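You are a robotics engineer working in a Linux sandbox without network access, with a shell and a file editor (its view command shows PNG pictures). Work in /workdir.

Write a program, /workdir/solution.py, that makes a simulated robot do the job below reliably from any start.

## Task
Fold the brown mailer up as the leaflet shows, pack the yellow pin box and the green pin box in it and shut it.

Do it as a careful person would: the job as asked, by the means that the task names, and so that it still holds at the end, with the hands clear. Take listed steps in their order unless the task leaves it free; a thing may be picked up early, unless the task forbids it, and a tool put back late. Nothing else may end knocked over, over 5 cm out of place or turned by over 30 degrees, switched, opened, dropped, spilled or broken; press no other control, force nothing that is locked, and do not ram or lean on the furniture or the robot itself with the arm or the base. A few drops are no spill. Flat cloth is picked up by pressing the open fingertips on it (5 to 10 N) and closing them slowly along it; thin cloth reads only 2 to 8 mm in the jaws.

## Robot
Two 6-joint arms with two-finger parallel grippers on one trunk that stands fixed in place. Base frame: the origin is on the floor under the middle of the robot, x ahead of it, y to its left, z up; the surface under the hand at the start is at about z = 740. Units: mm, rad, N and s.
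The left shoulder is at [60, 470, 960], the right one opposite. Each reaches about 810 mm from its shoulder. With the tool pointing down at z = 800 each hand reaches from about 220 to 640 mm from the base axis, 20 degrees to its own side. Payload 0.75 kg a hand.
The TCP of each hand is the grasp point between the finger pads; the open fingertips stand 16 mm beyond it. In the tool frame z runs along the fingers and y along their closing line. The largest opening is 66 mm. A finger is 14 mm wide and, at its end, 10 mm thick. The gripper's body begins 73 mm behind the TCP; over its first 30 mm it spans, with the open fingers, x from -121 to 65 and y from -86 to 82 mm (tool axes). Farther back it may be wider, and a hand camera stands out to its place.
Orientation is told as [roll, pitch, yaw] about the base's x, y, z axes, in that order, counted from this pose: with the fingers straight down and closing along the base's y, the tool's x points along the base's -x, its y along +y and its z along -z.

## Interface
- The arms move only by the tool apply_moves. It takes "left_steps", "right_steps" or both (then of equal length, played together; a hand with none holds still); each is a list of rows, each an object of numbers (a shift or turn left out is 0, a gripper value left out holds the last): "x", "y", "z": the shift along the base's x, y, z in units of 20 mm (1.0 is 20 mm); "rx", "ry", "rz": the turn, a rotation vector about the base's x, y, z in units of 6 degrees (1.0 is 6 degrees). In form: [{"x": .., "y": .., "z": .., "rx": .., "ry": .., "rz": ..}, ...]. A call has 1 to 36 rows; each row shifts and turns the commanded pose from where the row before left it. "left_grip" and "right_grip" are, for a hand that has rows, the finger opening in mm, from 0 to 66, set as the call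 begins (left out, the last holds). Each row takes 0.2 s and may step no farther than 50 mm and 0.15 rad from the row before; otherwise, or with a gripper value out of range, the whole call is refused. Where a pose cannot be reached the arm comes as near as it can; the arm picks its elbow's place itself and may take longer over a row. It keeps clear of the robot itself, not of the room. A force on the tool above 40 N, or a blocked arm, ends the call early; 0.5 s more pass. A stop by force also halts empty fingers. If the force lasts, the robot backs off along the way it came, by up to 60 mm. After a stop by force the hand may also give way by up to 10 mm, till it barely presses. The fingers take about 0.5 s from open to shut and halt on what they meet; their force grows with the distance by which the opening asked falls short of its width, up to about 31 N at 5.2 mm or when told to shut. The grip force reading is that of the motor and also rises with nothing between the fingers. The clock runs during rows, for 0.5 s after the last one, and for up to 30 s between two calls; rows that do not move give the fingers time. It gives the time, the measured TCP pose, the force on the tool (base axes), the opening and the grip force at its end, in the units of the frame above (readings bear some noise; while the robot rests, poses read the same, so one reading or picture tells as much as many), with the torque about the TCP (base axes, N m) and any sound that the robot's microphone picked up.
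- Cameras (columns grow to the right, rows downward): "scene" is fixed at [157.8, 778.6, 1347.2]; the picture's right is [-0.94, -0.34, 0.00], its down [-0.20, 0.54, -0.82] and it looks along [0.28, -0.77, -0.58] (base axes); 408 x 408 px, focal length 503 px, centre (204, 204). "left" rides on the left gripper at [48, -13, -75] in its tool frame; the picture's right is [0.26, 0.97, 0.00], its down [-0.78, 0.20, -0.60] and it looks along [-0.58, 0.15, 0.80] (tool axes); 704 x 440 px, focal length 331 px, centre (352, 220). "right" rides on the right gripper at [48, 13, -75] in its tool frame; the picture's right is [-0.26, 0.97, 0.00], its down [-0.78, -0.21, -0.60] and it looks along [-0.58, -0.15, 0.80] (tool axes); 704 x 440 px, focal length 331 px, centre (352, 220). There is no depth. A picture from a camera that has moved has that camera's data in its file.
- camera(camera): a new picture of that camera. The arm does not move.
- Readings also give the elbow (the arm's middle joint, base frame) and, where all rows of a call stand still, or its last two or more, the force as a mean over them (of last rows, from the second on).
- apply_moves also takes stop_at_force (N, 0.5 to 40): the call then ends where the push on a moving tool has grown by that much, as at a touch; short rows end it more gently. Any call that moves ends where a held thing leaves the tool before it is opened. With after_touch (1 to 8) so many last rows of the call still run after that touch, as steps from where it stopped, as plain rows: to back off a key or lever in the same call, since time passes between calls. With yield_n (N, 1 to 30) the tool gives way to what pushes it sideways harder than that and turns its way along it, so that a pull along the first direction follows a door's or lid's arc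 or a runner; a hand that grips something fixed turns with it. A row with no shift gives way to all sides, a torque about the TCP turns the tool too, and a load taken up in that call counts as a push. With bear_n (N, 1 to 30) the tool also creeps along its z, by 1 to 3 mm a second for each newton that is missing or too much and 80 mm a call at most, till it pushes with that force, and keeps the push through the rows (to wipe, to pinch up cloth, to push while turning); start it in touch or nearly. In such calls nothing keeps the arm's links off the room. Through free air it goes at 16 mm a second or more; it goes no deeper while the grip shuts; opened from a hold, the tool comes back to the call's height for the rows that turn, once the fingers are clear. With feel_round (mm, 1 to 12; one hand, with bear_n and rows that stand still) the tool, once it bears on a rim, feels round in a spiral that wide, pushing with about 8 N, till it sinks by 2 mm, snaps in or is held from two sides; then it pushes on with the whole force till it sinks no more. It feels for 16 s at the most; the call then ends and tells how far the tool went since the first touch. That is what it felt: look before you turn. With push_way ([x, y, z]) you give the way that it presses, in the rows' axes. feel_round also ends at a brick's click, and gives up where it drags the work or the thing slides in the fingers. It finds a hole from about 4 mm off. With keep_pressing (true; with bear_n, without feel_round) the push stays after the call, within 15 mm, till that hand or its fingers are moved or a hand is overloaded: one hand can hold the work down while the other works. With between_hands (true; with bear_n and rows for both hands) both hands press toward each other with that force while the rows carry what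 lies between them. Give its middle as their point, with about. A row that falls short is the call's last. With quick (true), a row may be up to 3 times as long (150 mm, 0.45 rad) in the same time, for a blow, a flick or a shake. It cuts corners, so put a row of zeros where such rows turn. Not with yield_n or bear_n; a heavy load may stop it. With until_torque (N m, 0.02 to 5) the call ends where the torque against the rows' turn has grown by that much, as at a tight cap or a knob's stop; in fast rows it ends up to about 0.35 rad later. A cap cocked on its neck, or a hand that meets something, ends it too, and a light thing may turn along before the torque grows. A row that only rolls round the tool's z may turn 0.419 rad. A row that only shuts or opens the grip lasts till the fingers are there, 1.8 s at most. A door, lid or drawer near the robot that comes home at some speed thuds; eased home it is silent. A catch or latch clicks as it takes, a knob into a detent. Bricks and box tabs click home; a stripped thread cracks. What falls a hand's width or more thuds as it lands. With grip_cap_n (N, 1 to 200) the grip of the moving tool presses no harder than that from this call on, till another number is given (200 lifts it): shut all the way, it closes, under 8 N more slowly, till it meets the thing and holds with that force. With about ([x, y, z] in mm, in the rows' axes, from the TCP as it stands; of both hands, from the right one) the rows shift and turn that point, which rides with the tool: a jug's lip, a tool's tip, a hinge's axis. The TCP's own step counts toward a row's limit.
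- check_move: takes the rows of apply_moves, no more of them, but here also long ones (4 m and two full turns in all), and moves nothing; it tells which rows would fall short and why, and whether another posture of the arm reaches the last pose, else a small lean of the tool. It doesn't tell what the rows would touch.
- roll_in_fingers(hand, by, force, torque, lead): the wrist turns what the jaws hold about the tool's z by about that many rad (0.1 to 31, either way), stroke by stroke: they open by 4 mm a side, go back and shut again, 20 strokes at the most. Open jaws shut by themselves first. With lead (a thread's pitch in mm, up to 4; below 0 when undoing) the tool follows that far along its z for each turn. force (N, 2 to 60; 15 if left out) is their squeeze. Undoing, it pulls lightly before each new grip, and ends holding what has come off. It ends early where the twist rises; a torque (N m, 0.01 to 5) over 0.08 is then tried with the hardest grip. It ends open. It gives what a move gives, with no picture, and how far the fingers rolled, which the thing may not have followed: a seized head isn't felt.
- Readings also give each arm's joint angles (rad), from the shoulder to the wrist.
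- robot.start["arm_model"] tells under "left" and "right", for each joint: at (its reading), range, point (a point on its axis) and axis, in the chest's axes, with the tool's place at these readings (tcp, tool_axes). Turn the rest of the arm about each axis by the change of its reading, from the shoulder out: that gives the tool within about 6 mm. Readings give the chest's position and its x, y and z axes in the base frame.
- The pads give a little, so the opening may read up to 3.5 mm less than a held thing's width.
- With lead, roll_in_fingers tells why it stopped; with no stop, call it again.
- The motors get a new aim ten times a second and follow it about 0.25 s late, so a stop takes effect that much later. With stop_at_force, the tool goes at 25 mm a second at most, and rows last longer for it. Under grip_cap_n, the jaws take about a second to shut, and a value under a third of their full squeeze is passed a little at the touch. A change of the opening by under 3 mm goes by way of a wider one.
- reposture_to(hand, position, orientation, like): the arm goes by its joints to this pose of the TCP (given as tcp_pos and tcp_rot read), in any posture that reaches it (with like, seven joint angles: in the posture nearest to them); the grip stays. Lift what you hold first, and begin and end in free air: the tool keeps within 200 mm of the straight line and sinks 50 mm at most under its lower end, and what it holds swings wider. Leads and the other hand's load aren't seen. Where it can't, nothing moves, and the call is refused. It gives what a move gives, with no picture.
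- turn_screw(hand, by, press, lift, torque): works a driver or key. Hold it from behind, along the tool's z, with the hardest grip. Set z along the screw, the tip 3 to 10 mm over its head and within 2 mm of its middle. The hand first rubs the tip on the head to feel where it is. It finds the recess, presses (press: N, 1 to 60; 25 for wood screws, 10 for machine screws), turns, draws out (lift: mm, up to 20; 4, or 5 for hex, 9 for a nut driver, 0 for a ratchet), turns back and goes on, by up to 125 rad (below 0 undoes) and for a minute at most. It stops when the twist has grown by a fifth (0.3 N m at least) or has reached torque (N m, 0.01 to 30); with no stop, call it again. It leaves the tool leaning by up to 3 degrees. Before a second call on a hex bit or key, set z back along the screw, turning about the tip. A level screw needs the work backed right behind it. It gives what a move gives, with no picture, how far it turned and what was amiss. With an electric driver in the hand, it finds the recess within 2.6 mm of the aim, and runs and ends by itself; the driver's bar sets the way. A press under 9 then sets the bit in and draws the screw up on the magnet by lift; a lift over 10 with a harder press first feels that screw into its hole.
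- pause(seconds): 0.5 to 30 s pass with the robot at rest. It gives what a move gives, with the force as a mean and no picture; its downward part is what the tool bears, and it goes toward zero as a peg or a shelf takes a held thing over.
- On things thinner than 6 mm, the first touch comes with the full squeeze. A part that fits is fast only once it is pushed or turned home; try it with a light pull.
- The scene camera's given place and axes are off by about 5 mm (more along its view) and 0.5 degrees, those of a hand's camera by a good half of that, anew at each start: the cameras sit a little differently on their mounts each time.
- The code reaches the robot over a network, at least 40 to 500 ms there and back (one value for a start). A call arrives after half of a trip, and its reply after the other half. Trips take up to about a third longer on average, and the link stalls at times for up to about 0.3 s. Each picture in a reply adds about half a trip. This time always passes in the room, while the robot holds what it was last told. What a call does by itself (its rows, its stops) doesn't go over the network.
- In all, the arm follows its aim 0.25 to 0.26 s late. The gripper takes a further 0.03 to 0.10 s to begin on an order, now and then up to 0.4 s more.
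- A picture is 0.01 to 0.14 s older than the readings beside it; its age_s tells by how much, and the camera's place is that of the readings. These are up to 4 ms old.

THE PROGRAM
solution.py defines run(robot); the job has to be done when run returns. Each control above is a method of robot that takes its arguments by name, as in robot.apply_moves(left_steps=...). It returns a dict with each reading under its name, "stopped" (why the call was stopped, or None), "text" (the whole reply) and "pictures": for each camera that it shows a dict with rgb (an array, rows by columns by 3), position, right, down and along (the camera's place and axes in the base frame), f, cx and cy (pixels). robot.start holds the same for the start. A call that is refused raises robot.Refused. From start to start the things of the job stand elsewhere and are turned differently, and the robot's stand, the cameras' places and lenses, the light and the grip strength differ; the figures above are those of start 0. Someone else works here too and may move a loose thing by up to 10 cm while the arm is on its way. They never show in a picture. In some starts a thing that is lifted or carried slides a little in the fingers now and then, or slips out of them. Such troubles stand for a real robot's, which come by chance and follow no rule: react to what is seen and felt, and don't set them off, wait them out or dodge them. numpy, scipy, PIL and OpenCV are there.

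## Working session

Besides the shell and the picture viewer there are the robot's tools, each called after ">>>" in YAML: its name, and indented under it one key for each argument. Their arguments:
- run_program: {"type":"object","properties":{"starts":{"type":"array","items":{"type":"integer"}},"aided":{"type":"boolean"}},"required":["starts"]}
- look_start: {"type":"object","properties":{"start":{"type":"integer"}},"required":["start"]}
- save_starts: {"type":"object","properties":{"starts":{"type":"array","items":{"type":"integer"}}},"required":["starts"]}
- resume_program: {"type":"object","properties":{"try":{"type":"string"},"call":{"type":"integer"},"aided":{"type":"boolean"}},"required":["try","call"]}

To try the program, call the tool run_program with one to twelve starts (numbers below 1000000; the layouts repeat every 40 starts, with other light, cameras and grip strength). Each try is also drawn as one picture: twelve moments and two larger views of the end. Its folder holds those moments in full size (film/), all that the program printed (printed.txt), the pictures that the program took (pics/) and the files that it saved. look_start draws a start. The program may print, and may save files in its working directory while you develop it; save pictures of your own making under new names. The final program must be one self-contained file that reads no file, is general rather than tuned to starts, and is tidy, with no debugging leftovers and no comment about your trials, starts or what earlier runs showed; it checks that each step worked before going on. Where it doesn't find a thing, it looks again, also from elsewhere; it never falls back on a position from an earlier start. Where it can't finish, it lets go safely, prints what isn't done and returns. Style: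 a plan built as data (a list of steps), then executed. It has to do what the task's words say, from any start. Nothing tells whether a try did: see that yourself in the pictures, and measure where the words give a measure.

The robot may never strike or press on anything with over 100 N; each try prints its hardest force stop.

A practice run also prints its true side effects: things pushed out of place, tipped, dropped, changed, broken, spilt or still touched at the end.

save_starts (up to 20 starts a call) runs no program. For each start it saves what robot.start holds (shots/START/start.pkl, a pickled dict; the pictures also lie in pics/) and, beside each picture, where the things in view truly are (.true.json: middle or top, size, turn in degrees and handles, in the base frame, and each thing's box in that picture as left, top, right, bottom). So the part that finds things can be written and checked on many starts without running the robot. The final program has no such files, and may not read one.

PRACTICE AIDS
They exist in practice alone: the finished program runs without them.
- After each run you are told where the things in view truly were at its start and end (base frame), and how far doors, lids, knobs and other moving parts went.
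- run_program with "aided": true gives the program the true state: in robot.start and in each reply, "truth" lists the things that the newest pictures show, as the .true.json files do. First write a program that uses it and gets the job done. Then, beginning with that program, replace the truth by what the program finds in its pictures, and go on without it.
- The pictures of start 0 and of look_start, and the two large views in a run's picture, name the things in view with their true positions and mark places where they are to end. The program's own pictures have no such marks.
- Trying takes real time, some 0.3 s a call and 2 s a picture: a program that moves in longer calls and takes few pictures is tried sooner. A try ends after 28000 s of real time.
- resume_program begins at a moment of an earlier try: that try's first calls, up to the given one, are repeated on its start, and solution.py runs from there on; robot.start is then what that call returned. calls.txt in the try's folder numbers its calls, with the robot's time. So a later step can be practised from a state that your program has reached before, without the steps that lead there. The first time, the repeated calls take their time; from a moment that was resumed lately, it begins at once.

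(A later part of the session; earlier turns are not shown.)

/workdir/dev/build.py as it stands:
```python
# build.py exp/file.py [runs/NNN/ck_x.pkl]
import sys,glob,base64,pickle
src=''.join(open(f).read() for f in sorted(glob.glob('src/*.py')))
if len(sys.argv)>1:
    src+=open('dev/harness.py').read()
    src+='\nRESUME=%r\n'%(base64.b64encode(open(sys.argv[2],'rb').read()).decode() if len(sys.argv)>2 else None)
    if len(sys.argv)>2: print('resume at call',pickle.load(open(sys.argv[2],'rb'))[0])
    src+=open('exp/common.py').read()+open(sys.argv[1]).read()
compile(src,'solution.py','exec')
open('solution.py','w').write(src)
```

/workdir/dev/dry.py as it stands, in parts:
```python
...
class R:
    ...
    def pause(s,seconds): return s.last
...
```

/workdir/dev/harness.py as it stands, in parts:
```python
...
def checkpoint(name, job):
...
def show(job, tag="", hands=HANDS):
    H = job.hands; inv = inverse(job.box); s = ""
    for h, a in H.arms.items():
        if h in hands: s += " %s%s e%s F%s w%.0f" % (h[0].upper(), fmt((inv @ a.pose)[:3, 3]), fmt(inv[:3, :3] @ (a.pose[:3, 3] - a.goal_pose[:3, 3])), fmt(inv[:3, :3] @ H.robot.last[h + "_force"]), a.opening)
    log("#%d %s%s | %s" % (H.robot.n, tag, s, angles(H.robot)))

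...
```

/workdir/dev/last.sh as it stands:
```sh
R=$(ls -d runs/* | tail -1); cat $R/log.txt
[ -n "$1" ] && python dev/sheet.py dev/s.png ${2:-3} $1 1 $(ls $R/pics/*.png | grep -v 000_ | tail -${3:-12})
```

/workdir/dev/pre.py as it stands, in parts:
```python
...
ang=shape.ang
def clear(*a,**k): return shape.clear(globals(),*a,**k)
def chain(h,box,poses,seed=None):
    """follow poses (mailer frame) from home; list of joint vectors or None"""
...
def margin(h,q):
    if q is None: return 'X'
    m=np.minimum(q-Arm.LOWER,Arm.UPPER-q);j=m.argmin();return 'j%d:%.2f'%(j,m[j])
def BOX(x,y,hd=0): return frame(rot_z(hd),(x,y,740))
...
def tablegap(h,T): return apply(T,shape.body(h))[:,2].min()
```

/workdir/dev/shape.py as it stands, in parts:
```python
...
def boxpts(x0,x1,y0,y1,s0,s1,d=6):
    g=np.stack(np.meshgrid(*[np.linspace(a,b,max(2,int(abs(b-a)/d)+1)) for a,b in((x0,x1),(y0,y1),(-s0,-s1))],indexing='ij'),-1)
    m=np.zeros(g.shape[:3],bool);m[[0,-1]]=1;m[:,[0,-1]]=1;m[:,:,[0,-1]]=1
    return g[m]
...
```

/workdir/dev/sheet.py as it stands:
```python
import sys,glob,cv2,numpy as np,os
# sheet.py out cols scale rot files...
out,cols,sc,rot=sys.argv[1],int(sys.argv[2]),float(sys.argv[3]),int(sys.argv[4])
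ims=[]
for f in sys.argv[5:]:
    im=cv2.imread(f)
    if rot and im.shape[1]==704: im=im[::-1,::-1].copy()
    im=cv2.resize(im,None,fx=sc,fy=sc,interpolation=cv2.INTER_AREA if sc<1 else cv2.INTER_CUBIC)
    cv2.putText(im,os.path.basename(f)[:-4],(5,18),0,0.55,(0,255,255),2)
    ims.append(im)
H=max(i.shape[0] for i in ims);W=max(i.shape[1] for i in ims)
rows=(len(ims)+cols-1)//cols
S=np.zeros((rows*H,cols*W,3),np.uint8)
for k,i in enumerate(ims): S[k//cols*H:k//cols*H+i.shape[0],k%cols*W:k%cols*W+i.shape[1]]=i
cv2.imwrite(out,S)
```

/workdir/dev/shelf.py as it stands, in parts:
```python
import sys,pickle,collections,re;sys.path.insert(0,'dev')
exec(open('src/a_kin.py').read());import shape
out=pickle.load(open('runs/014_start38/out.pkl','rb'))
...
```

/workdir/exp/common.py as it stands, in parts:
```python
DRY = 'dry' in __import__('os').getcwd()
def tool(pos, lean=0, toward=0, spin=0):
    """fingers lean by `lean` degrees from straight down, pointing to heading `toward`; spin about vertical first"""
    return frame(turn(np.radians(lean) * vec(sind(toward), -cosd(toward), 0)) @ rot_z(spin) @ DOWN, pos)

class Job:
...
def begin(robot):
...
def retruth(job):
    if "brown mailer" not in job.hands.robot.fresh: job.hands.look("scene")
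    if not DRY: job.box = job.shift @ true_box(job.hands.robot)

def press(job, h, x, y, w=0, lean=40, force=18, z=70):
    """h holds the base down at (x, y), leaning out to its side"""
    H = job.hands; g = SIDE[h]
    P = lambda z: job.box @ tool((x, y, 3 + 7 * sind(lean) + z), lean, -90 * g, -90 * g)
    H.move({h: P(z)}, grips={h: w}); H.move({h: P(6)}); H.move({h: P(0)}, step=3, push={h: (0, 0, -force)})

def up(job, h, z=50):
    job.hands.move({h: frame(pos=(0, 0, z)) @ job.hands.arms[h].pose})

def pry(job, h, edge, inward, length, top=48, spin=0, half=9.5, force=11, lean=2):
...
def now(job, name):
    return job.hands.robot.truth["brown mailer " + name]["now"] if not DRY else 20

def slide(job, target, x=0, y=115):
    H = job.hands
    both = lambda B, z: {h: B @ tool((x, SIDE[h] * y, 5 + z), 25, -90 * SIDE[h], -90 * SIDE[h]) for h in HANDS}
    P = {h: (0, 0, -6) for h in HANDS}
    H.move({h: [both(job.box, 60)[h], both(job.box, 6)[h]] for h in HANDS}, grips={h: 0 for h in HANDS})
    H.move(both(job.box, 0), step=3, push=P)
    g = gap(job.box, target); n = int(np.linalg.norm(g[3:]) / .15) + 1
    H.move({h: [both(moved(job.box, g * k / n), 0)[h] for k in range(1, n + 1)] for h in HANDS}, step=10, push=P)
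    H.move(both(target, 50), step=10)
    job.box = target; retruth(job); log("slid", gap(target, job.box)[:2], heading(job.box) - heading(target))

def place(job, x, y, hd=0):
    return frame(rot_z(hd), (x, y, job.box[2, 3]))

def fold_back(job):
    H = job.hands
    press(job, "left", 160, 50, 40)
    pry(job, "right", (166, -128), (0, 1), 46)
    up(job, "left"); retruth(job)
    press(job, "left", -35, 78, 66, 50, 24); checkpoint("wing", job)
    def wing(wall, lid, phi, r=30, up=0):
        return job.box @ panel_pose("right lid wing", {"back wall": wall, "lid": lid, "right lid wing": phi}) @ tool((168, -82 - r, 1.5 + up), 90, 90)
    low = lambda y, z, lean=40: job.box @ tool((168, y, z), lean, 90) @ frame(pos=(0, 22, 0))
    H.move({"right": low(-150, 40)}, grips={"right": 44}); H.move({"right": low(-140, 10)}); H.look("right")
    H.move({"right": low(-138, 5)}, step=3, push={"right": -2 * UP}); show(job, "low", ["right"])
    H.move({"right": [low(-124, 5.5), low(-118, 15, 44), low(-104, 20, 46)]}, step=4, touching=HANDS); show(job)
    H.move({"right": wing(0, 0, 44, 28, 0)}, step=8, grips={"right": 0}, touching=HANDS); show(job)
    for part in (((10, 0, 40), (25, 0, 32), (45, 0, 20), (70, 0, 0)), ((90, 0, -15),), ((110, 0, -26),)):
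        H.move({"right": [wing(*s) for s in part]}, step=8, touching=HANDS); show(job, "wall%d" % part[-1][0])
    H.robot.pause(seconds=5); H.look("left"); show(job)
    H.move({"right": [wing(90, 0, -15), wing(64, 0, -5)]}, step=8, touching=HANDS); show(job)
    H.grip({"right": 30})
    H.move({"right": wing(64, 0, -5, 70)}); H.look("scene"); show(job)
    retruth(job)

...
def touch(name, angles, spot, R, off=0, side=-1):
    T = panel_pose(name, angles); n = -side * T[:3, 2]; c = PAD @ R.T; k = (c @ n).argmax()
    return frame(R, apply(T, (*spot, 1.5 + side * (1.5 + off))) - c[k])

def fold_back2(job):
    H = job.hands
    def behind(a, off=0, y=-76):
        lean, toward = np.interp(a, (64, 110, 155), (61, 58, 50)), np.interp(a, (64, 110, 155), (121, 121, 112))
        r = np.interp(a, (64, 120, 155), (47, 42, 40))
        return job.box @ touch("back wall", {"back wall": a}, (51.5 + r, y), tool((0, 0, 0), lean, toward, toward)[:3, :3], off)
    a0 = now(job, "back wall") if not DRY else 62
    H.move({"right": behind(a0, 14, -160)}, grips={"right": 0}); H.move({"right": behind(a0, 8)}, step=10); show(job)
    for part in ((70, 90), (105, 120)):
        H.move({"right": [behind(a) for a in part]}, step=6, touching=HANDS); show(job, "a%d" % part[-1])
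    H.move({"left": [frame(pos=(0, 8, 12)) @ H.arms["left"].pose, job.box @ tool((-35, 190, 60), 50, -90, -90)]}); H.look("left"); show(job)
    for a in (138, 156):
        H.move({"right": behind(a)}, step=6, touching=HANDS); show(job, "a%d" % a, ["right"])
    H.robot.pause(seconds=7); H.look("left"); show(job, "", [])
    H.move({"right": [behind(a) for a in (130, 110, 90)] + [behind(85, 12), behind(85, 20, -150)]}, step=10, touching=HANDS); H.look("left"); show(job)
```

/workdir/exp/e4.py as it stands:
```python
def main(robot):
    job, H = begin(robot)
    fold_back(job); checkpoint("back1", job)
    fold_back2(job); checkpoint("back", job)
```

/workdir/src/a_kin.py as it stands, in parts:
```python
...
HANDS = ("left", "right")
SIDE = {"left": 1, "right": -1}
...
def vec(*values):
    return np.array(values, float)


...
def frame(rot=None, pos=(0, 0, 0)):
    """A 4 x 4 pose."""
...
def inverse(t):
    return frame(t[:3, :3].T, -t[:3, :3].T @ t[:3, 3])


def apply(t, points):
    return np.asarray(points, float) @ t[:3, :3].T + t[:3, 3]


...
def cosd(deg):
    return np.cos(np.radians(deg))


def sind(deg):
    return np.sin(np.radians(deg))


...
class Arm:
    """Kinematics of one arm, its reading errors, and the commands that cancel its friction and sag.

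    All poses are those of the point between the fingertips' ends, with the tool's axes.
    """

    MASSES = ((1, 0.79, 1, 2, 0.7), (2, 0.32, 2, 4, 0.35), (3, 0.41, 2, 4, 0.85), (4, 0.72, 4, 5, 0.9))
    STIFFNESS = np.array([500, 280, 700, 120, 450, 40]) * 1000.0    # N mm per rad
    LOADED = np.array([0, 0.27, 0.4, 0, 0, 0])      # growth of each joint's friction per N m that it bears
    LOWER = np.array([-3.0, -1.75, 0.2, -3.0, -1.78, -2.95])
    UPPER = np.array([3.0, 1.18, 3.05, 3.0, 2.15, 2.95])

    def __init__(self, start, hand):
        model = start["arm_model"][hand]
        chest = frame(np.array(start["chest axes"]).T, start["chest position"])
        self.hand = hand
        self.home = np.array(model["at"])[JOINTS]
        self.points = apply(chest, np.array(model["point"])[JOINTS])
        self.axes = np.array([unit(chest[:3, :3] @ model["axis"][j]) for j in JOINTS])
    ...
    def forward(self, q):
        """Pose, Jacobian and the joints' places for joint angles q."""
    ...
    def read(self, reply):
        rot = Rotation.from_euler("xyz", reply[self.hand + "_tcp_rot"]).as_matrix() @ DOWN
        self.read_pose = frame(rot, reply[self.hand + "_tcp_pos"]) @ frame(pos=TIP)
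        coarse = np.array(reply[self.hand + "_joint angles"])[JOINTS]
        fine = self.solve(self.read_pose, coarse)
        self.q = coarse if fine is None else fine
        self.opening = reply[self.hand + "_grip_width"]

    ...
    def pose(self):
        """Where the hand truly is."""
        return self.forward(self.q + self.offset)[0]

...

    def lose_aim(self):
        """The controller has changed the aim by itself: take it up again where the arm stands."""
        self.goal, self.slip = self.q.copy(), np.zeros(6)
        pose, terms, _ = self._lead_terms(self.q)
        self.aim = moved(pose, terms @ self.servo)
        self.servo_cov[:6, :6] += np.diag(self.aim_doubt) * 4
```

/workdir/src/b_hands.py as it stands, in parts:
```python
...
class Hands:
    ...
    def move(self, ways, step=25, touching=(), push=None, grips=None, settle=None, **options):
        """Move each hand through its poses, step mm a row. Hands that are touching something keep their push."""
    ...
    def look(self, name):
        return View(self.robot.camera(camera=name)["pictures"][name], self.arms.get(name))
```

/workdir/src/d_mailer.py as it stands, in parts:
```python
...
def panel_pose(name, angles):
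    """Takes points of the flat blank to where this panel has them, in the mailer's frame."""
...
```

```bash
cd /workdir && cat > /tmp/t.py <<'E'
exec(open('dev/pre.py').read())
def arc(a,b,w,y,r=44,off=0): return panel_pose("back wall",ang(B=a))@tool((51.5+r,y,w/2-off),90,90+b,b)
def low(T,w):
    P=apply(T,shape.boxpts(-7,7,-w/2-9.5,w/2+9.5,0,1,3));return P[P[:,2].argmin()]
for b,y in((30,-76),(35,-80),(40,-83)):
  print('beta',b,y)
  for a in(50,60,80,100,110,114):
    T=arc(a,b,64,y);print('  ',a,clear('right',T,64,ang(B=a),skip=['B'],lim=5),'low',low(T,64).round(),'tg %.0f'%tablegap('right',T),[margin('right',q) for bx in((315,-20),(340,20)) for q in chain('right',BOX(*bx),[arc(70,b,64,y),T])[1:]])
  T=arc(114,b,64,y)
  for w in(50,36,24,16):
    T2=T@frame(pos=(0,-(64-w)/2*np.sign((T[:3,1])[0]),0));tip=apply(T2,[[x,np.sign(T[0,1])*w/2,0] for x in(-7,7)])
    a=np.degrees(np.arctan2(tip[:,2]-1.5,tip[:,0]-51.5)).max()+2
    print('   w',w,'a %.0f'%a,'r',np.hypot(tip[:,2]-1.5,tip[:,0]-51.5).round(),tip[:,1].round(),[clear('right',T2,w,ang(B=a,rw=p),skip=['B','base','ro'],lim=2) for p in(0,-34)])
E
python /tmp/t.py
```

```text
beta 30 -76
   50 {'L': 0, 'rbe': 0, 'rw': 0} low [ 84. -80.  23.] tg 21 ['j1:0.38', 'j1:0.30']
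   60 {'L': 0, 'rbe': 0, 'rw': 0} low [ 80. -80.  29.] tg 34 ['j1:0.45', 'j1:0.37']
   80 {'L': 0, 'rbe': 0, 'rw': 0} low [ 69. -80.  37.] tg 36 ['j5:0.52', 'j1:0.48']
   100 {'L': 0, 'rbe': 0, 'rw': 0} low [-26. -80.  26.] tg 21 ['j5:-0.09', 'j5:0.03']
   110 {'L': 0, 'rbe': 0, 'rw': 0} low [-29. -80.  13.] tg 10 ['j5:-0.41', 'j5:-0.30']
   114 {'L': 0, 'rbe': 0, 'ri^': 3, 'rw': 0, 'base': 4, 'table': (7, 6)} low [-30. -79.   7.] tg 6 ['j5:-0.53', 'j5:-0.43']
   w 50 a 134 r [52. 40.] [-72. -79.] [{'rbe': 2, 'ri^': 0, 'table': (7, 3)}, {'rbe': 2, 'ri^': 0, 'rw': 1, 'table': (7, 3)}]
   w 36 a 151 r [57. 46.] [-72. -79.] [{'ri^': 0, 'rw': -1, 'table': (7, 0)}, {'ri^': 0, 'table': (7, 0)}]
   w 24 a 161 r [63. 54.] [-72. -79.] [{'L': 1, 'ri^': -1, 'rw': -1, 'table': (7, -2)}, {'L': 1, 'ri^': -1, 'rw': -1, 'table': (7, -2)}]
   w 16 a 167 r [68. 60.] [-72. -79.] [{'L': -1, 'ri^': -1, 'rw': -1, 'table': (7, -4)}, {'L': -1, 'ri^': -1, 'rw': -1, 'table': (7, -4)}]
beta 35 -80
   50 {'L': 1, 'rbe': 0, 'rw': 0} low [ 85. -84.  24.] tg 26 ['j1:0.39', 'j1:0.30']
   60 {'L': 1, 'rbe': 0, 'rw': 0} low [ 80. -84.  29.] tg 41 ['j1:0.47', 'j1:0.38']
   80 {'L': 1, 'rbe': 0, 'rw': 0} low [ 69. -84.  37.] tg 45 ['j1:0.58', 'j1:0.51']
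   100 {'L': 1, 'rbe': 0, 'rw': 0} low [-26. -84.  27.] tg 30 ['j5:-0.04', 'j5:0.10']
   110 {'L': 1, 'rbe': 0, 'rw': 0} low [-29. -84.  13.] tg 19 ['j5:-0.40', 'j5:-0.29']
   114 {'L': 1, 'rbe': 0, 'rw': 0, 'base': 4} low [-30. -84.   7.] tg 14 ['j5:-0.53', 'j5:-0.43']
   w 50 a 134 r [51. 40.] [-76. -84.] [{'rbe': 1}, {'rbe': 1, 'rw': 0}]
   w 36 a 151 r [56. 47.] [-76. -84.] [{'rbe': 2, 'rw': -1}, {'rbe': 2}]
   w 24 a 161 r [63. 54.] [-76. -84.] [{'L': 2, 'rw': -1, 'table': (7, 6)}, {'L': 2, 'rw': -1, 'table': (7, 6)}]
   w 16 a 167 r [68. 60.] [-76. -84.] [{'L': -1, 'ri^': 1, 'rw': -1, 'table': (7, 4)}, {'L': -1, 'ri^': 1, 'rw': -1, 'table': (7, 4)}]
beta 40 -83
   50 {'L': 2, 'rbe': 0, 'rw': 0, 'rw^': 1} low [ 85. -87.  24.] tg 32 ['j1:0.39', 'j1:0.30']
   60 {'L': 2, 'rbe': 0, 'rw': 0, 'rw^': 1} low [ 80. -87.  29.] tg 47 ['j1:0.48', 'j1:0.39']
   80 {'L': 2, 'rbe': 0, 'rw': 0, 'rw^': 1} low [ 69. -87.  38.] tg 54 ['j1:0.62', 'j1:0.53']
   100 {'L': 2, 'rbe': 0, 'rw': 0, 'rw^': 1} low [-26. -87.  27.] tg 39 ['j5:0.04', 'j5:0.21']
   110 {'L': 2, 'rbe': 0, 'rw': 0, 'rw^': 1} low [-29. -87.  13.] tg 27 ['j5:-0.38', 'j5:-0.26']
   114 {'L': 2, 'rbe': 0, 'rw': 0, 'rw^': 1, 'base': 5} low [-30. -87.   8.] tg 23 ['j5:-0.53', 'j5:-0.44']
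   w 50 a 134 r [51. 41.] [-79. -87.] [{'rbe': 1, 'rw^': 1}, {'rbe': 1, 'rw': 0}]
   w 36 a 150 r [56. 47.] [-79. -87.] [{'rbe': 1, 'rw': -1}, {'rbe': 1}]
   w 24 a 161 r [63. 55.] [-79. -87.] [{'rbe': 1, 'rw': -1}, {'rbe': 1, 'rw': -1}]
   w 16 a 166 r [68. 60.] [-79. -87.] [{'L': -1, 'rw': -1}, {'L': -1, 'rw': -1}]
```

```bash
cd /workdir && cat > /tmp/t.py <<'E'
exec(open('dev/pre.py').read())
def arc(a,b,w,y,r=44,off=0): return panel_pose("back wall",ang(B=a))@tool((51.5+r,y,w/2-off),90,90+b,b)
print(A['right'].home,A['right'].axes,A['right'].points)
for bx in((315,-20,0),(340,20,0),(315,-20,20),(315,-20,-20),(315,-20,-35),(315,80,0),(400,0,0)):
  print(bx)
  for a,q in zip((50,80,100,114),chain('right',BOX(*bx),[arc(a,37,64,-81) for a in(50,80,100,114)])): print('  ',a,q)
E
python /tmp/t.py
```

```text
[ 0.91  0.29  1.23 -0.    1.63  0.9 ] [[ 0.    0.    1.  ]
 [-0.79  0.62  0.  ]
 [-0.79  0.62  0.  ]
 [ 0.62  0.79  0.05]
 [-0.79  0.62 -0.  ]
 [-0.01 -0.01 -1.  ]] [[  60.11 -470.02  911.7 ]
 [  60.11 -470.02  959.8 ]
 [ 147.76 -358.56 1230.8 ]
 [ 271.12 -201.51 1240.9 ]
 [ 332.85 -122.93 1246.  ]
 [ 332.05 -123.93 1141.2 ]]
(315, -20, 0)
   50 [ 0.46  0.79  1.68  1.27  1.19 -1.6 ]
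   80 [ 0.57  0.58  2.04  1.57  0.81 -2.26]
   100 [ 0.68  0.54  2.22  2.1   0.7  -2.96]
   114 [ 0.76  0.58  2.32  2.52  0.78 -3.48]
(340, 20, 0)
   50 [ 0.52  0.88  1.47  1.26  1.2  -1.47]
   80 [ 0.62  0.66  1.85  1.51  0.79 -2.11]
   100 [ 0.72  0.61  2.05  2.02  0.63 -2.81]
   114 [ 0.8   0.63  2.14  2.48  0.68 -3.38]
(315, -20, 20)
   50 [ 0.5   1.04  1.11  1.01  1.53 -1.41]
   80 [ 0.53  0.75  1.64  1.14  1.09 -2.05]
   100 [ 0.56  0.66  1.91  1.45  0.87 -2.63]
   114 [ 0.58  0.66  2.05  1.78  0.83 -3.14]
(315, -20, -20)
   50 [ 0.5   0.62  2.11  1.73  0.98 -1.87]
   80 [ 0.73  0.47  2.32  2.3   0.68 -2.6 ]
   100 [ 0.93  0.49  2.4   2.94  0.68 -3.3 ]
   114 [ 1.07  0.56  2.41  3.31  0.82 -3.69]
(315, -20, -35)
   50 [ 0.63  0.55  2.36  2.25  0.93 -2.12]
   80 [ 0.95  0.44  2.43  2.96  0.67 -2.86]
   100 [ 1.18  0.49  2.4   3.58  0.7  -3.49]
   114 [ 1.31  0.57  2.34  3.91  0.82 -3.84]
(315, 80, 0)
   50 [ 0.65  0.91  1.41  1.32  1.12 -1.4 ]
   80 [ 0.77  0.7   1.76  1.57  0.7  -2.03]
   100 [ 0.88  0.65  1.94  2.13  0.53 -2.78]
   114 [ 0.96  0.67  2.02  2.65  0.57 -3.4 ]
(400, 0, 0)
   50 [ 0.43  1.    1.2   1.16  1.31 -1.35]
   80 [ 0.51  0.74  1.66  1.34  0.88 -1.98]
   100 [ 0.58  0.67  1.9   1.76  0.67 -2.63]
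   114 [ 0.64  0.67  2.02  2.21  0.66 -3.22]
```

```bash
cd /workdir && cat > /tmp/t.py <<'E'
exec(open('dev/pre.py').read())
def arc(a,b,w,y,r=44,off=0): return panel_pose("back wall",ang(B=a))@tool((51.5+r,y,w/2-off),90,90+b,b)
def wing(wall, lid, phi, r=30): return panel_pose("right lid wing", ang(B=wall,L=lid,rw=phi)) @ tool((168, -82 - r, 1.5), 90, 90)
seq=[tool((168,-135,50),40,90),tool((168,-121,19),40,90),wing(0,0,44),wing(25,0,32),wing(70,0,0),wing(90,0,-15),wing(110,0,-26),wing(55,0,0)]+[arc(a,37,64,-81) for a in(50,80,100,114)]
for bx in((315,-20,0),(280,0,0)):
  print(bx)
  for q in chain('right',BOX(*bx),seq): print('  ',q, q+[0,0,0,-np.pi,-2*q[4],np.pi])
E
python /tmp/t.py | head -13
```

```text
(315, -20, 0)
   [ 0.4   0.68  1.62  0.97  0.8  -0.3 ] [ 0.4   0.68  1.62 -2.17 -0.8   2.84]
   [ 0.42  0.77  1.59  1.02  0.76 -0.34] [ 0.42  0.77  1.59 -2.12 -0.76  2.8 ]
   [ 0.43  0.8   1.58  1.18  0.79 -0.47] [ 0.43  0.8   1.58 -1.96 -0.79  2.68]
   [ 0.42  0.66  1.92  1.86  0.79 -1.45] [ 0.42  0.66  1.92 -1.28 -0.79  1.7 ]
   [ 0.34  0.79  1.97  1.89  1.44 -2.43] [ 0.34  0.79  1.97 -1.25 -1.44  0.71]
   [ 0.34  0.8   1.87  1.64  1.53 -2.68] [ 0.34  0.8   1.87 -1.5  -1.53  0.47]
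   [ 0.38  0.72  1.88  1.45  1.46 -2.92] [ 0.38  0.72  1.88 -1.69 -1.46  0.22]
   [ 0.32  0.86  1.84  1.86  1.44 -2.12] [ 0.32  0.86  1.84 -1.28 -1.44  1.02]
   [ 0.46  0.79  1.68  1.27  1.19 -1.6 ] [ 0.46  0.79  1.68 -1.87 -1.19  1.54]
   [ 0.57  0.58  2.04  1.57  0.81 -2.26] [ 0.57  0.58  2.04 -1.57 -0.81  0.88]
   [ 0.68  0.54  2.22  2.1   0.7  -2.96] [ 0.68  0.54  2.22 -1.04 -0.7   0.19]
   [ 0.76  0.58  2.32  2.52  0.78 -3.48] [ 0.76  0.58  2.32 -0.62 -0.78 -0.34]
```

```bash
cd /workdir && python - <<'E'
s=open('exp/common.py').read()
s=s.replace('press(job, "left", -35, 78, 66, 50, 24)','show(job); press(job, "left", -40, 84, 50, 52, 22); retruth(job); show(job)')
s=s.replace('''    def wing(wall''','''    def wing(wall''')
a=s.index('    for part in ((70, 90)')
s=s[:a]+'''    F = lambda a, k=1: k * .058 * a * job.box[:3, :3] @ vec(-sind(a), 0, cosd(a))
    for part in ((70, 90), (105, 120), (138,), (155,)):
        H.move({"right": [behind(a) for a in part]}, step=6, push={"right": F(part[-1])}); show(job, "a%d" % part[-1])
    H.robot.pause(seconds=7); H.look("left"); show(job, "", [])
    H.move({"right": [behind(a) for a in (130, 110, 90)] + [behind(85, 12), behind(85, 20, -150)]}, step=10, touching=HANDS); H.look("left"); show(job)
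'''
s=s.replace("((110, 0, -26),)):","((112, 0, -22),)):")
open('exp/common.py','w').write(s)
s=open('src/a_kin.py').read()
a=s.index('    def lose_aim')
s=s[:a]+'''    def lose_aim(self):
        """The controller has set its aim to where the arm stands."""
        self.goal, self.slip, self.aim = self.q.copy(), np.zeros(6), self.forward(self.q)[0]
        self.servo[:6] = 0
        self.servo_cov[:6], self.servo_cov[:, :6] = 0, 0
        self.servo_cov[:6, :6] = np.diag(self.aim_doubt) * 2
'''
open('src/a_kin.py','w').write(s)
E
python dev/build.py exp/e4.py runs/026_start38/ck_slid.pkl && python dev/dry.py 38
```

```text
resume at call 16
TROUBLE the right hand cannot reach a place that it needs fold_back(job); checkpoint("back1", job)
dry ok, time 38
```

>>> resume_program:
  try: "runs/026_start38"
  call: 16
  aided: true

```text
start 38: the program ran to its end; ended at 64 s after 22 calls; force stops 0; side effects: pin mailer is still touched; pin mailer front is still touched; pin mailer left front ear is still touched; pin mailer right dust is still touched; picture: runs/030_start38/film.png
truly, at the start (base frame, mm): brown mailer middle [343.0, 13.0, 741.0], turned -92.0 degrees; yellow pin box middle [388.0, 283.0, 748.0], turned -130.0 degrees; brown mailer inside top [347.0, 12.0, 743.0], turned -92.0 degrees; green pin box middle [416.0, -288.0, 748.0], turned 139.0 degrees; brown mailer left outer wall middle [347.0, 133.0, 741.0], turned to -0.0 degrees (shut 90.0, open 0.0); brown mailer left wall top middle [348.0, 164.0, 741.0], turned to -0.0 degrees (shut 90.0, open 0.0); brown mailer left front ear middle [269.0, 127.0, 741.0], turned to -0.0 degrees (shut 90.0, open 0.0); brown mailer left inner wall middle [349.0, 194.0, 741.0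], turned to -0.0 degrees (shut 90.0, open 0.0); brown mailer left back ear middle [424.0, 123.0, 741.0], turned to 0.0 degrees (shut 90.0, open 0.0); brown mailer front wall middle [265.0, 15.0, 741.0], turned to 0.0 degrees (shut 90.0, open 0.0); brown mailer back wall middle [423.0, 10.0, 741.0], turned to -0.0 degrees (shut 90.0, open 0.0); brown mailer left lid wing middle [503.0, 110.0, 741.0], turned to 0.0 degrees (shut 90.0, open 0.0); brown mailer right wall top middle [339.0, -139.0, 741.0], turned to -0.0 degrees (shut 90.0, open 0.0); brown mailer right outer wall middle [340.0, -108.0, 741.0], turned to -0.0 degrees (shut 90.0, open 0.0); brown mailer right inner wall middle [338.0, -169.0, 741.0], turned to -0.0 degrees (shut 90.0, open 0.0); brown mailer right back ear middle [418.0, -102.0, 741.0], turned to 0.0 degrees (shut 90.0, open 0.0)
truly, at the end (base frame, mm): brown mailer middle [316.0, -26.0, 743.0], turned -91.0 degrees; yellow pin box middle [388.0, 283.0, 748.0], turned -130.0 degrees; brown mailer inside top [320.0, -26.0, 745.0], turned -91.0 degrees; brown mailer right lid wing middle [383.0, -126.0, 850.0], turned to -17.0 degrees (shut 90.0, open 0.0); brown mailer left front ear middle [240.0, 87.0, 742.0], turned to 1.7 degrees (shut 90.0, open 0.0); brown mailer left outer wall middle [318.0, 95.0, 742.0], turned to 2.0 degrees (shut 90.0, open 0.0); brown mailer left wall top middle [318.0, 126.0, 742.0], turned to 0.2 degrees (shut 90.0, open 0.0); brown mailer right back ear middle [371.0, -139.0, 771.0], turned to 0.0 degrees (shut 90.0, open 0.0); brown mailer left inner wall middle [319.0, 156.0, 743.0], turned to -0.0 degrees (shut 90.0, open 0.0); brown mailer left back ear middle [374.0, 86.0, 767.0], turned to -0.9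 degrees (shut 90.0, open 0.0); brown mailer front wall middle [238.0, -25.0, 743.0], turned to 0.0 degrees (shut 90.0, open 0.0); brown mailer lid middle [378.0, -25.0, 847.0], turned to 9.4 degrees (shut 90.0, open 0.0); brown mailer left lid wing middle [380.0, 77.0, 846.0], turned to 0.2 degrees (shut 90.0, open 0.0); brown mailer tuck flap middle [380.0, -24.0, 921.0], turned to 0.1 degrees (shut 90.0, open 0.0); brown mailer back wall middle [373.0, -26.0, 771.0], turned to 79.6 degrees (shut 90.0, open 0.0); brown mailer right outer wall middle [315.0, -147.0, 746.0], turned to 0.0 degrees (shut 90.0, open 0.0)
truly, parts that move: brown mailer left outer wall turns from 90 (shut) to 0 (open) degrees: -0 at the start, -0 to 2.6 on the way, 2 at the end; brown mailer left wall top turns from 90 (shut) to 0 (open) degrees: -0 at the start, -0 to 0.2 on the way, 0.2 at the end; brown mailer left front ear turns from 90 (shut) to 0 (open) degrees: -0 at the start, -0 to 1.9 on the way, 1.7 at the end; brown mailer left inner wall turns from 90 (shut) to 0 (open) degrees: -0 at the start, -0 to -0 on the way, -0 at the end; brown mailer left back ear turns from 90 (shut) to 0 (open) degrees: 0 at the start, -0.9 to 1.4 on the way, -0.9 at the end; brown mailer front wall turns from 90 (shut) to 0 (open) degrees: 0 at the start, 0 to 0 on the way, 0 at the end; brown mailer back wall turns from 90 (shut) to 0 (open) degrees: -0 at the start, -0 to 79.6 on the way, 79.6 at the end; brown mailer left lid wing turns from 90 (shut) to 0 (open) degrees: 0 at the start, 0 to 0.2 on the way, 0.2 at the end
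TROUBLE the right hand cannot reach a place that it needs fold_back(job); checkpoint("back1", job)
```

```bash
cd /workdir && sh dev/last.sh
```

```text
#24 edge d-0.8 -0.8 floor -1.0 -1.1 R(166,-138,-1) e(0,-1,1) F(8,1,6) w0 | M=(319,-19,742)/-89/0
#25 pry R(169,-119,37) e(3,3,4) F(-16,-17,2) w0 | rw=54 M=(321,-21,742)/-88/0
#26 pried R(167,-125,64) e(1,3,1) F(-2,-1,-10) w0 | rw=23 M=(321,-21,742)/-88/0
#27  L(161,51,61) e(-1,0,3) F(16,-11,-7) w40 R(164,-125,65) e(1,3,3) F(-1,-1,-9) w0 | rw=23 M=(320,-21,742)/-88/0
#30  L(-43,85,8) e(-2,0,-0) F(-11,13,24) w50 R(166,-122,68) e(3,3,6) F(4,3,-7) w0 | rw=23 M=(320,-22,741)/-89/0
== checkpoint wing call 30 time 47.5
#34 low R(169,-121,19) e(1,0,-0) F(3,0,7) w45 | rw=23 M=(320,-23,741)/-89/0
#35  L(-40,84,8) e(0,-1,-0) F(-7,9,22) w50 R(169,-89,34) e(1,-1,-2) F(-14,-10,5) w45 | rw=43 M=(321,-23,742)/-88/0
#36  L(-39,84,8) e(1,0,-0) F(-5,7,20) w50 R(168,-102,19) e(0,0,-2) F(6,2,2) w2 | lfe=1 lbe=1 lo=2 rw=44 M=(320,-23,743)/-88/1
#37 wall70 L(-39,84,8) e(1,-1,-0) F(-4,7,20) w50 R(93,-114,110) e(2,-2,-1) F(-9,-4,8) w2 | B=60 L=9 lfe=2 lo=3 rw=-2 M=(316,-26,744)/-91/2
#38 wall90 L(-39,84,8) e(1,-1,-1) F(-3,7,20) w50 R(61,-113,118) e(2,-2,0) F(-7,-4,-0) w2 | B=80 L=9 lfe=2 lo=2 rw=-17 M=(316,-26,743)/-91/1
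TROUBLE the right hand cannot reach a place that it needs
```

```bash
cd /workdir && sed -i 's/((112, 0, -22),)):/((110, 0, -25),)):/' exp/common.py && sed -i 's/-1.78, -2.95\]/-1.78, -3.0]/; s/2.15, 2.95\]/2.15, 3.0]/' src/a_kin.py && python - <<'E'
s=open('exp/common.py').read()
s=s.replace('''    press(job, "left", 160, 50, 40)
    pry(job, "right", (166, -128), (0, 1), 46)
    up(job, "left"); retruth(job)
    show(job); press(job, "left", -40, 84, 50, 52, 22); retruth(job); show(job); checkpoint("wing", job)
''','''    if not hasattr(job, "w"):
        press(job, "left", 160, 50, 40)
        pry(job, "right", (166, -128), (0, 1), 46)
        up(job, "left"); retruth(job)
        press(job, "left", -40, 84, 50, 52, 22); retruth(job); job.w = 1; checkpoint("wing", job)
''')
open('exp/common.py','w').write(s)
E
sed -i 's/    fold_back(job)/    job.w = 1; fold_back(job)/' exp/e4.py; python dev/build.py exp/e4.py runs/030_start38/ck_wing.pkl && python dev/dry.py 38
```

```text
resume at call 30
dry ok, time 36
```

>>> resume_program:
  try: "runs/030_start38"
  call: 30
  aided: true

```text
start 38: the program ran to its end; ended at 101 s after 25 calls; force stops 0; side effects: pin mailer is still touched; pin mailer front is still touched; pin mailer left front ear is still touched; pin mailer left side is still touched; picture: runs/031_start38/film.png
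truly, at the start (base frame, mm): brown mailer middle [343.0, 13.0, 741.0], turned -92.0 degrees; yellow pin box middle [388.0, 283.0, 748.0], turned -130.0 degrees; brown mailer inside top [347.0, 12.0, 743.0], turned -92.0 degrees; green pin box middle [416.0, -288.0, 748.0], turned 139.0 degrees; brown mailer left outer wall middle [347.0, 133.0, 741.0], turned to -0.0 degrees (shut 90.0, open 0.0); brown mailer left wall top middle [348.0, 164.0, 741.0], turned to -0.0 degrees (shut 90.0, open 0.0); brown mailer left front ear middle [269.0, 127.0, 741.0], turned to -0.0 degrees (shut 90.0, open 0.0); brown mailer left inner wall middle [349.0, 194.0, 741.0], turned to -0.0 degrees (shut 90.0, open 0.0); brown mailer left back ear middle [424.0, 123.0, 741.0], turned to 0.0 degrees (shut 90.0, open 0.0); brown mailer front wall middle [265.0, 15.0, 741.0], turned to 0.0 degrees (shut 90.0, open 0.0); brown mailer back wall middle [423.0, 10.0, 741.0], turned to -0.0 degrees (shut 90.0, open 0.0); brown mailer left lid wing middle [503.0, 110.0, 741.0], turned to 0.0 degrees (shut 90.0, open 0.0); brown mailer right wall top middle [339.0, -139.0, 741.0], turned to -0.0 degrees (shut 90.0, open 0.0); brown mailer right outer wall middle [340.0, -108.0, 741.0], turned to -0.0 degrees (shut 90.0, open 0.0); brown mailer right inner wall middle [338.0, -169.0, 741.0], turned to -0.0 degrees (shut 90.0, open 0.0); brown mailer right back ear middle [418.0, -102.0, 741.0], turned to 0.0 degrees (shut 90.0, open 0.0)
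truly, at the end (base frame, mm): brown mailer middle [313.0, -30.0, 741.0], turned -93.0 degrees; yellow pin box middle [388.0, 283.0, 748.0], turned -130.0 degrees; brown mailer inside top [317.0, -31.0, 743.0], turned -93.0 degrees; green pin box middle [416.0, -288.0, 748.0], turned 139.0 degrees; brown mailer left front ear middle [241.0, 86.0, 742.0], turned to 0.5 degrees (shut 90.0, open 0.0); brown mailer left outer wall middle [319.0, 90.0, 742.0], turned to 0.2 degrees (shut 90.0, open 0.0); brown mailer right back ear middle [364.0, -146.0, 767.0], turned to -1.1 degrees (shut 90.0, open 0.0); brown mailer left wall top middle [321.0, 121.0, 742.0], turned to 0.2 degrees (shut 90.0, open 0.0); brown mailer right lid wing middle [378.0, -136.0, 845.0], turned to 3.4 degrees (shut 90.0, open 0.0); brown mailer left inner wall middle [323.0, 151.0, 742.0], turned to -0.0 degrees (shut 90.0, open 0.0); brown mailer left back ear middle [376.0, 79.0, 767.0], turned to -1.1 degrees (shut 90.0, open 0.0); brown mailer front wall middle [234.0, -26.0, 741.0], turned to 0.0 degrees (shut 90.0, open 0.0); brown mailer right wall top middle [305.0, -182.0, 742.0], turned to 0.0 degrees (shut 90.0, open 0.0); brown mailer right outer wall middle [306.0, -151.0, 742.0], turned to 0.0 degrees (shut 90.0, open 0.0); brown mailer right inner wall middle [303.0, -212.0, 742.0], turned to -0.0 degrees (shut 90.0, open 0.0); brown mailer back wall middle [370.0, -34.0, 769.0], turned to 78.4 degrees (shut 90.0, open 0.0)
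truly, parts that move: brown mailer left outer wall turns from 90 (shut) to 0 (open) degrees: -0 at the start, -0 to 3 on the way, 0.2 at the end; brown mailer left wall top turns from 90 (shut) to 0 (open) degrees: -0 at the start, -0 to 0.2 on the way, 0.2 at the end; brown mailer left front ear turns from 90 (shut) to 0 (open) degrees: -0 at the start, -0 to 2.6 on the way, 0.5 at the end; brown mailer left inner wall turns from 90 (shut) to 0 (open) degrees: -0 at the start, -0 to -0 on the way, -0 at the end; brown mailer left back ear turns from 90 (shut) to 0 (open) degrees: 0 at the start, -3.2 to 1.5 on the way, -1.1 at the end; brown mailer front wall turns from 90 (shut) to 0 (open) degrees: 0 at the start, 0 to 0.1 on the way, 0 at the end; brown mailer back wall turns from 90 (shut) to 0 (open) degrees: -0 at the start, -0 to 136.1 on the way, 78.4 at the end; brown mailer left lid wing turns from 90 (shut) to 0 (open) degrees: 0 at the start, -1.6 to 0.2 on the way, -1.6 at the end
```

```bash
cd /workdir && sh dev/last.sh | tail -n +5
```

```text
#38 wall90 L(-39,83,8) e(1,-2,-0) F(-3,6,20) w50 R(61,-112,118) e(1,-1,0) F(-9,-3,1) w2 | B=78 L=10 lfe=2 lbe=-1 lo=2 rw=-18 M=(315,-28,744)/-92/1
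#39 wall110 L(-39,83,8) e(1,-2,-0) F(-3,6,19) w50 R(27,-110,116) e(3,-1,1) F(13,1,-10) w2 | B=96 L=12 lfe=1 lbe=-1 lo=1 rw=-27 M=(316,-28,742)/-91/0
#41  L(-39,83,8) e(1,-2,-0) F(-2,5,19) w50 R(27,-110,116) e(3,-1,1) F(8,2,-10) w2 | ?B=98 L=10 lfe=1 lbe=-1 lo=1 rw=-27 M=(317,-28,742)/-91/0
#42  L(-39,82,8) e(1,-2,-1) F(-2,3,18) w50 R(103,-112,105) e(-1,0,0) F(-11,-4,8) w2 | B=60 L=4 lfe=2 lbe=-1 lo=2 rw=-8 M=(318,-27,744)/-90/2
#45  L(-39,82,8) e(1,-3,-1) F(-2,4,18) w50 R(107,-150,105) e(-1,1,1) F(13,4,-13) w30 | B=52 lbe=-1 M=(318,-27,741)/-90/0
== checkpoint back1 call 45 time 75.8
#47  L(-40,86,8) e(1,-3,-1) F(-2,3,19) w50 R(99,-76,27) e(1,-2,0) F(-15,-10,7) w0 | B=53 lfe=2 lbe=-1 lo=3 rw=6 M=(318,-27,745)/-90/2
#48 a90 L(-40,86,8) e(1,-3,-1) F(-2,4,20) w50 R(65,-75,39) e(2,0,-1) F(19,8,-12) w0 | B=81 lfe=3 lbe=-3 lo=3 rw=4 M=(316,-28,746)/-91/3
#49 a120 L(-40,86,8) e(1,-3,-1) F(-1,4,18) w50 R(41,-73,40) e(3,-5,-5) F(19,3,-10) w0 | B=109 lfe=2 lbe=-1 lo=2 rw=4 M=(313,-30,744)/-93/2
#50 a138 L(-41,86,8) e(1,-3,-1) F(-1,4,18) w50 R(31,-73,31) e(3,-5,-5) F(17,2,-6) w0 | B=125 lbe=-1 rw=4 M=(313,-30,741)/-93/0
#51 a155 L(-41,86,8) e(1,-3,-1) F(-2,4,19) w50 R(28,-72,26) e(5,-3,1) F(13,0,1) w0 | B=135 lbe=-2 rbe=-1 lw=-1 rw=4 M=(313,-30,741)/-93/0
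#53  | B=136 lbe=-3 rbe=-3 lw=-2 rw=3 M=(313,-30,741)/-93/0
#55  L(-41,86,8) e(1,-3,-1) F(-1,4,18) w50 R(87,-145,39) e(1,3,1) F(14,7,-12) w0 | B=78 lbe=-1 rbe=-1 ?lw=-2 rw=3 M=(313,-30,741)/-93/0
== checkpoint back call 55 time 100.1
```

```bash
cd /workdir && python - <<'E'
s=open('exp/common.py').read()
a=s.index('def fold_back2')
s=s[:a]+'''def rot(lean, toward, spin): return tool((0, 0, 0), lean, toward, spin)[:3, :3]

def fold_back2(job, top=155):
    H = job.hands
    def behind(a, off=0, y=-76):
        lean, toward = np.interp(a, (64, 110, 155), (61, 58, 50)), np.interp(a, (64, 110, 155), (121, 121, 112))
        r = np.interp(a, (50, 120, 155), (50, 45, 45))
        return job.box @ touch("back wall", {"back wall": a}, (51.5 + r, y), rot(lean, toward, toward), off)
    a0 = now(job, "back wall") if not DRY else 62
    H.move({"right": behind(a0, 14, -160)}, grips={"right": 0}); H.move({"right": behind(a0, 8)}, step=10)
    F = lambda a, k=1: k * .058 * a * job.box[:3, :3] @ vec(-sind(a), 0, cosd(a))
    for part in ((a0, 95), (110, 125), (140, top)):
        H.move({"right": [behind(a) for a in part]}, step=6, push={"right": F(part[-1])}); show(job, "a%d" % part[-1])
    H.robot.pause(seconds=7); H.look("left"); show(job, "", [])
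    H.move({"right": [behind(a) for a in (130, 110, 90)] + [behind(80, 8), behind(80, 20, -160)]}, step=10, touching=HANDS); H.look("left"); show(job)
    retruth(job)

def fold_front(job, top=155, y=35):
    H = job.hands
    press(job, "left", 17, 84, 28, 52, 22, z=40); retruth(job); show(job)
    pry(job, "right", (-106.3, y), (1, 0), 54.8, half=7, top=46); retruth(job)
    a0 = now(job, "front wall")
    def before(a, r, off=0):
        return job.box @ touch("front wall", {"front wall": a}, (-51.5 - r, y), rot(np.interp(a, (40, 155), (16, 33)), 0, 0), off)
    e = vec(-51.5 - 54.8 * cosd(a0), y, 54.8 * sind(a0))
    low = lambda dx, z: job.box @ tool((e[0] - 7 - (e[2] - 4) * .29 + dx, y, z), 16, 0, 0)
    H.move({"right": [low(-10, 60)]}); H.move({"right": low(-6, 5)}, step=12); show(job, "low", ["right"])
    F = lambda a, k=1: k * .058 * a * job.box[:3, :3] @ vec(sind(a), 0, cosd(a))
    H.move({"right": [low(2, 5), low(9, 16), before(55, 42)]}, step=5, push={"right": F(50)}); show(job, "scoop")
    for part in ((75, 95), (110, 125), (140, top)):
        H.move({"right": [before(a, 43) for a in part]}, step=6, push={"right": F(part[-1])}); show(job, "a%d" % part[-1])
    H.robot.pause(seconds=7); H.look("left"); show(job, "", [])
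    H.move({"right": [before(a, 43) for a in (130, 110, 90)] + [before(80, 43, 5), before(80, 90, 5)]}, step=10, touching=HANDS); H.look("left"); show(job)
    retruth(job)

def leave(job, h):
    p = apply(inverse(job.box), job.hands.arms[h].pose[:3, 3]); T = job.hands.arms[h].pose
    job.hands.move({h: [frame(pos=(0, 0, 8)) @ T, frame(pos=job.box[:3, :3] @ vec(0, SIDE[h] * 175 - p[1], 60)) @ T]}, step=15)
'''
s=s.replace("def slide(job, target, x=0, y=115):","def slide(job, target, x=-8, y=128):").replace("5 + z), 25,","6.5 + z), 30,")
open('exp/common.py','w').write(s)
E
cat > exp/e6.py <<'E'
def main(robot):
    job, H = begin(robot)
    retruth(job); fold_back2(job, 160); leave(job, "left"); retruth(job); checkpoint("back", job)
    slide(job, place(job, 398, -10)); checkpoint("slid2", job)
    fold_front(job); checkpoint("front", job)
E
python dev/build.py exp/e6.py runs/031_start38/ck_back.pkl && python dev/dry.py 38
```

```text
resume at call 55
dry ok, time 55
WARN {'right shelf': -3} H.move({"right": [low(-10, 60)]}); H.move({"right": low(-6, 5)}, step=
WARN {'hands': -3} H.move({"right": [before(a, 43) for a in part]}, step=6, push={"right"
```

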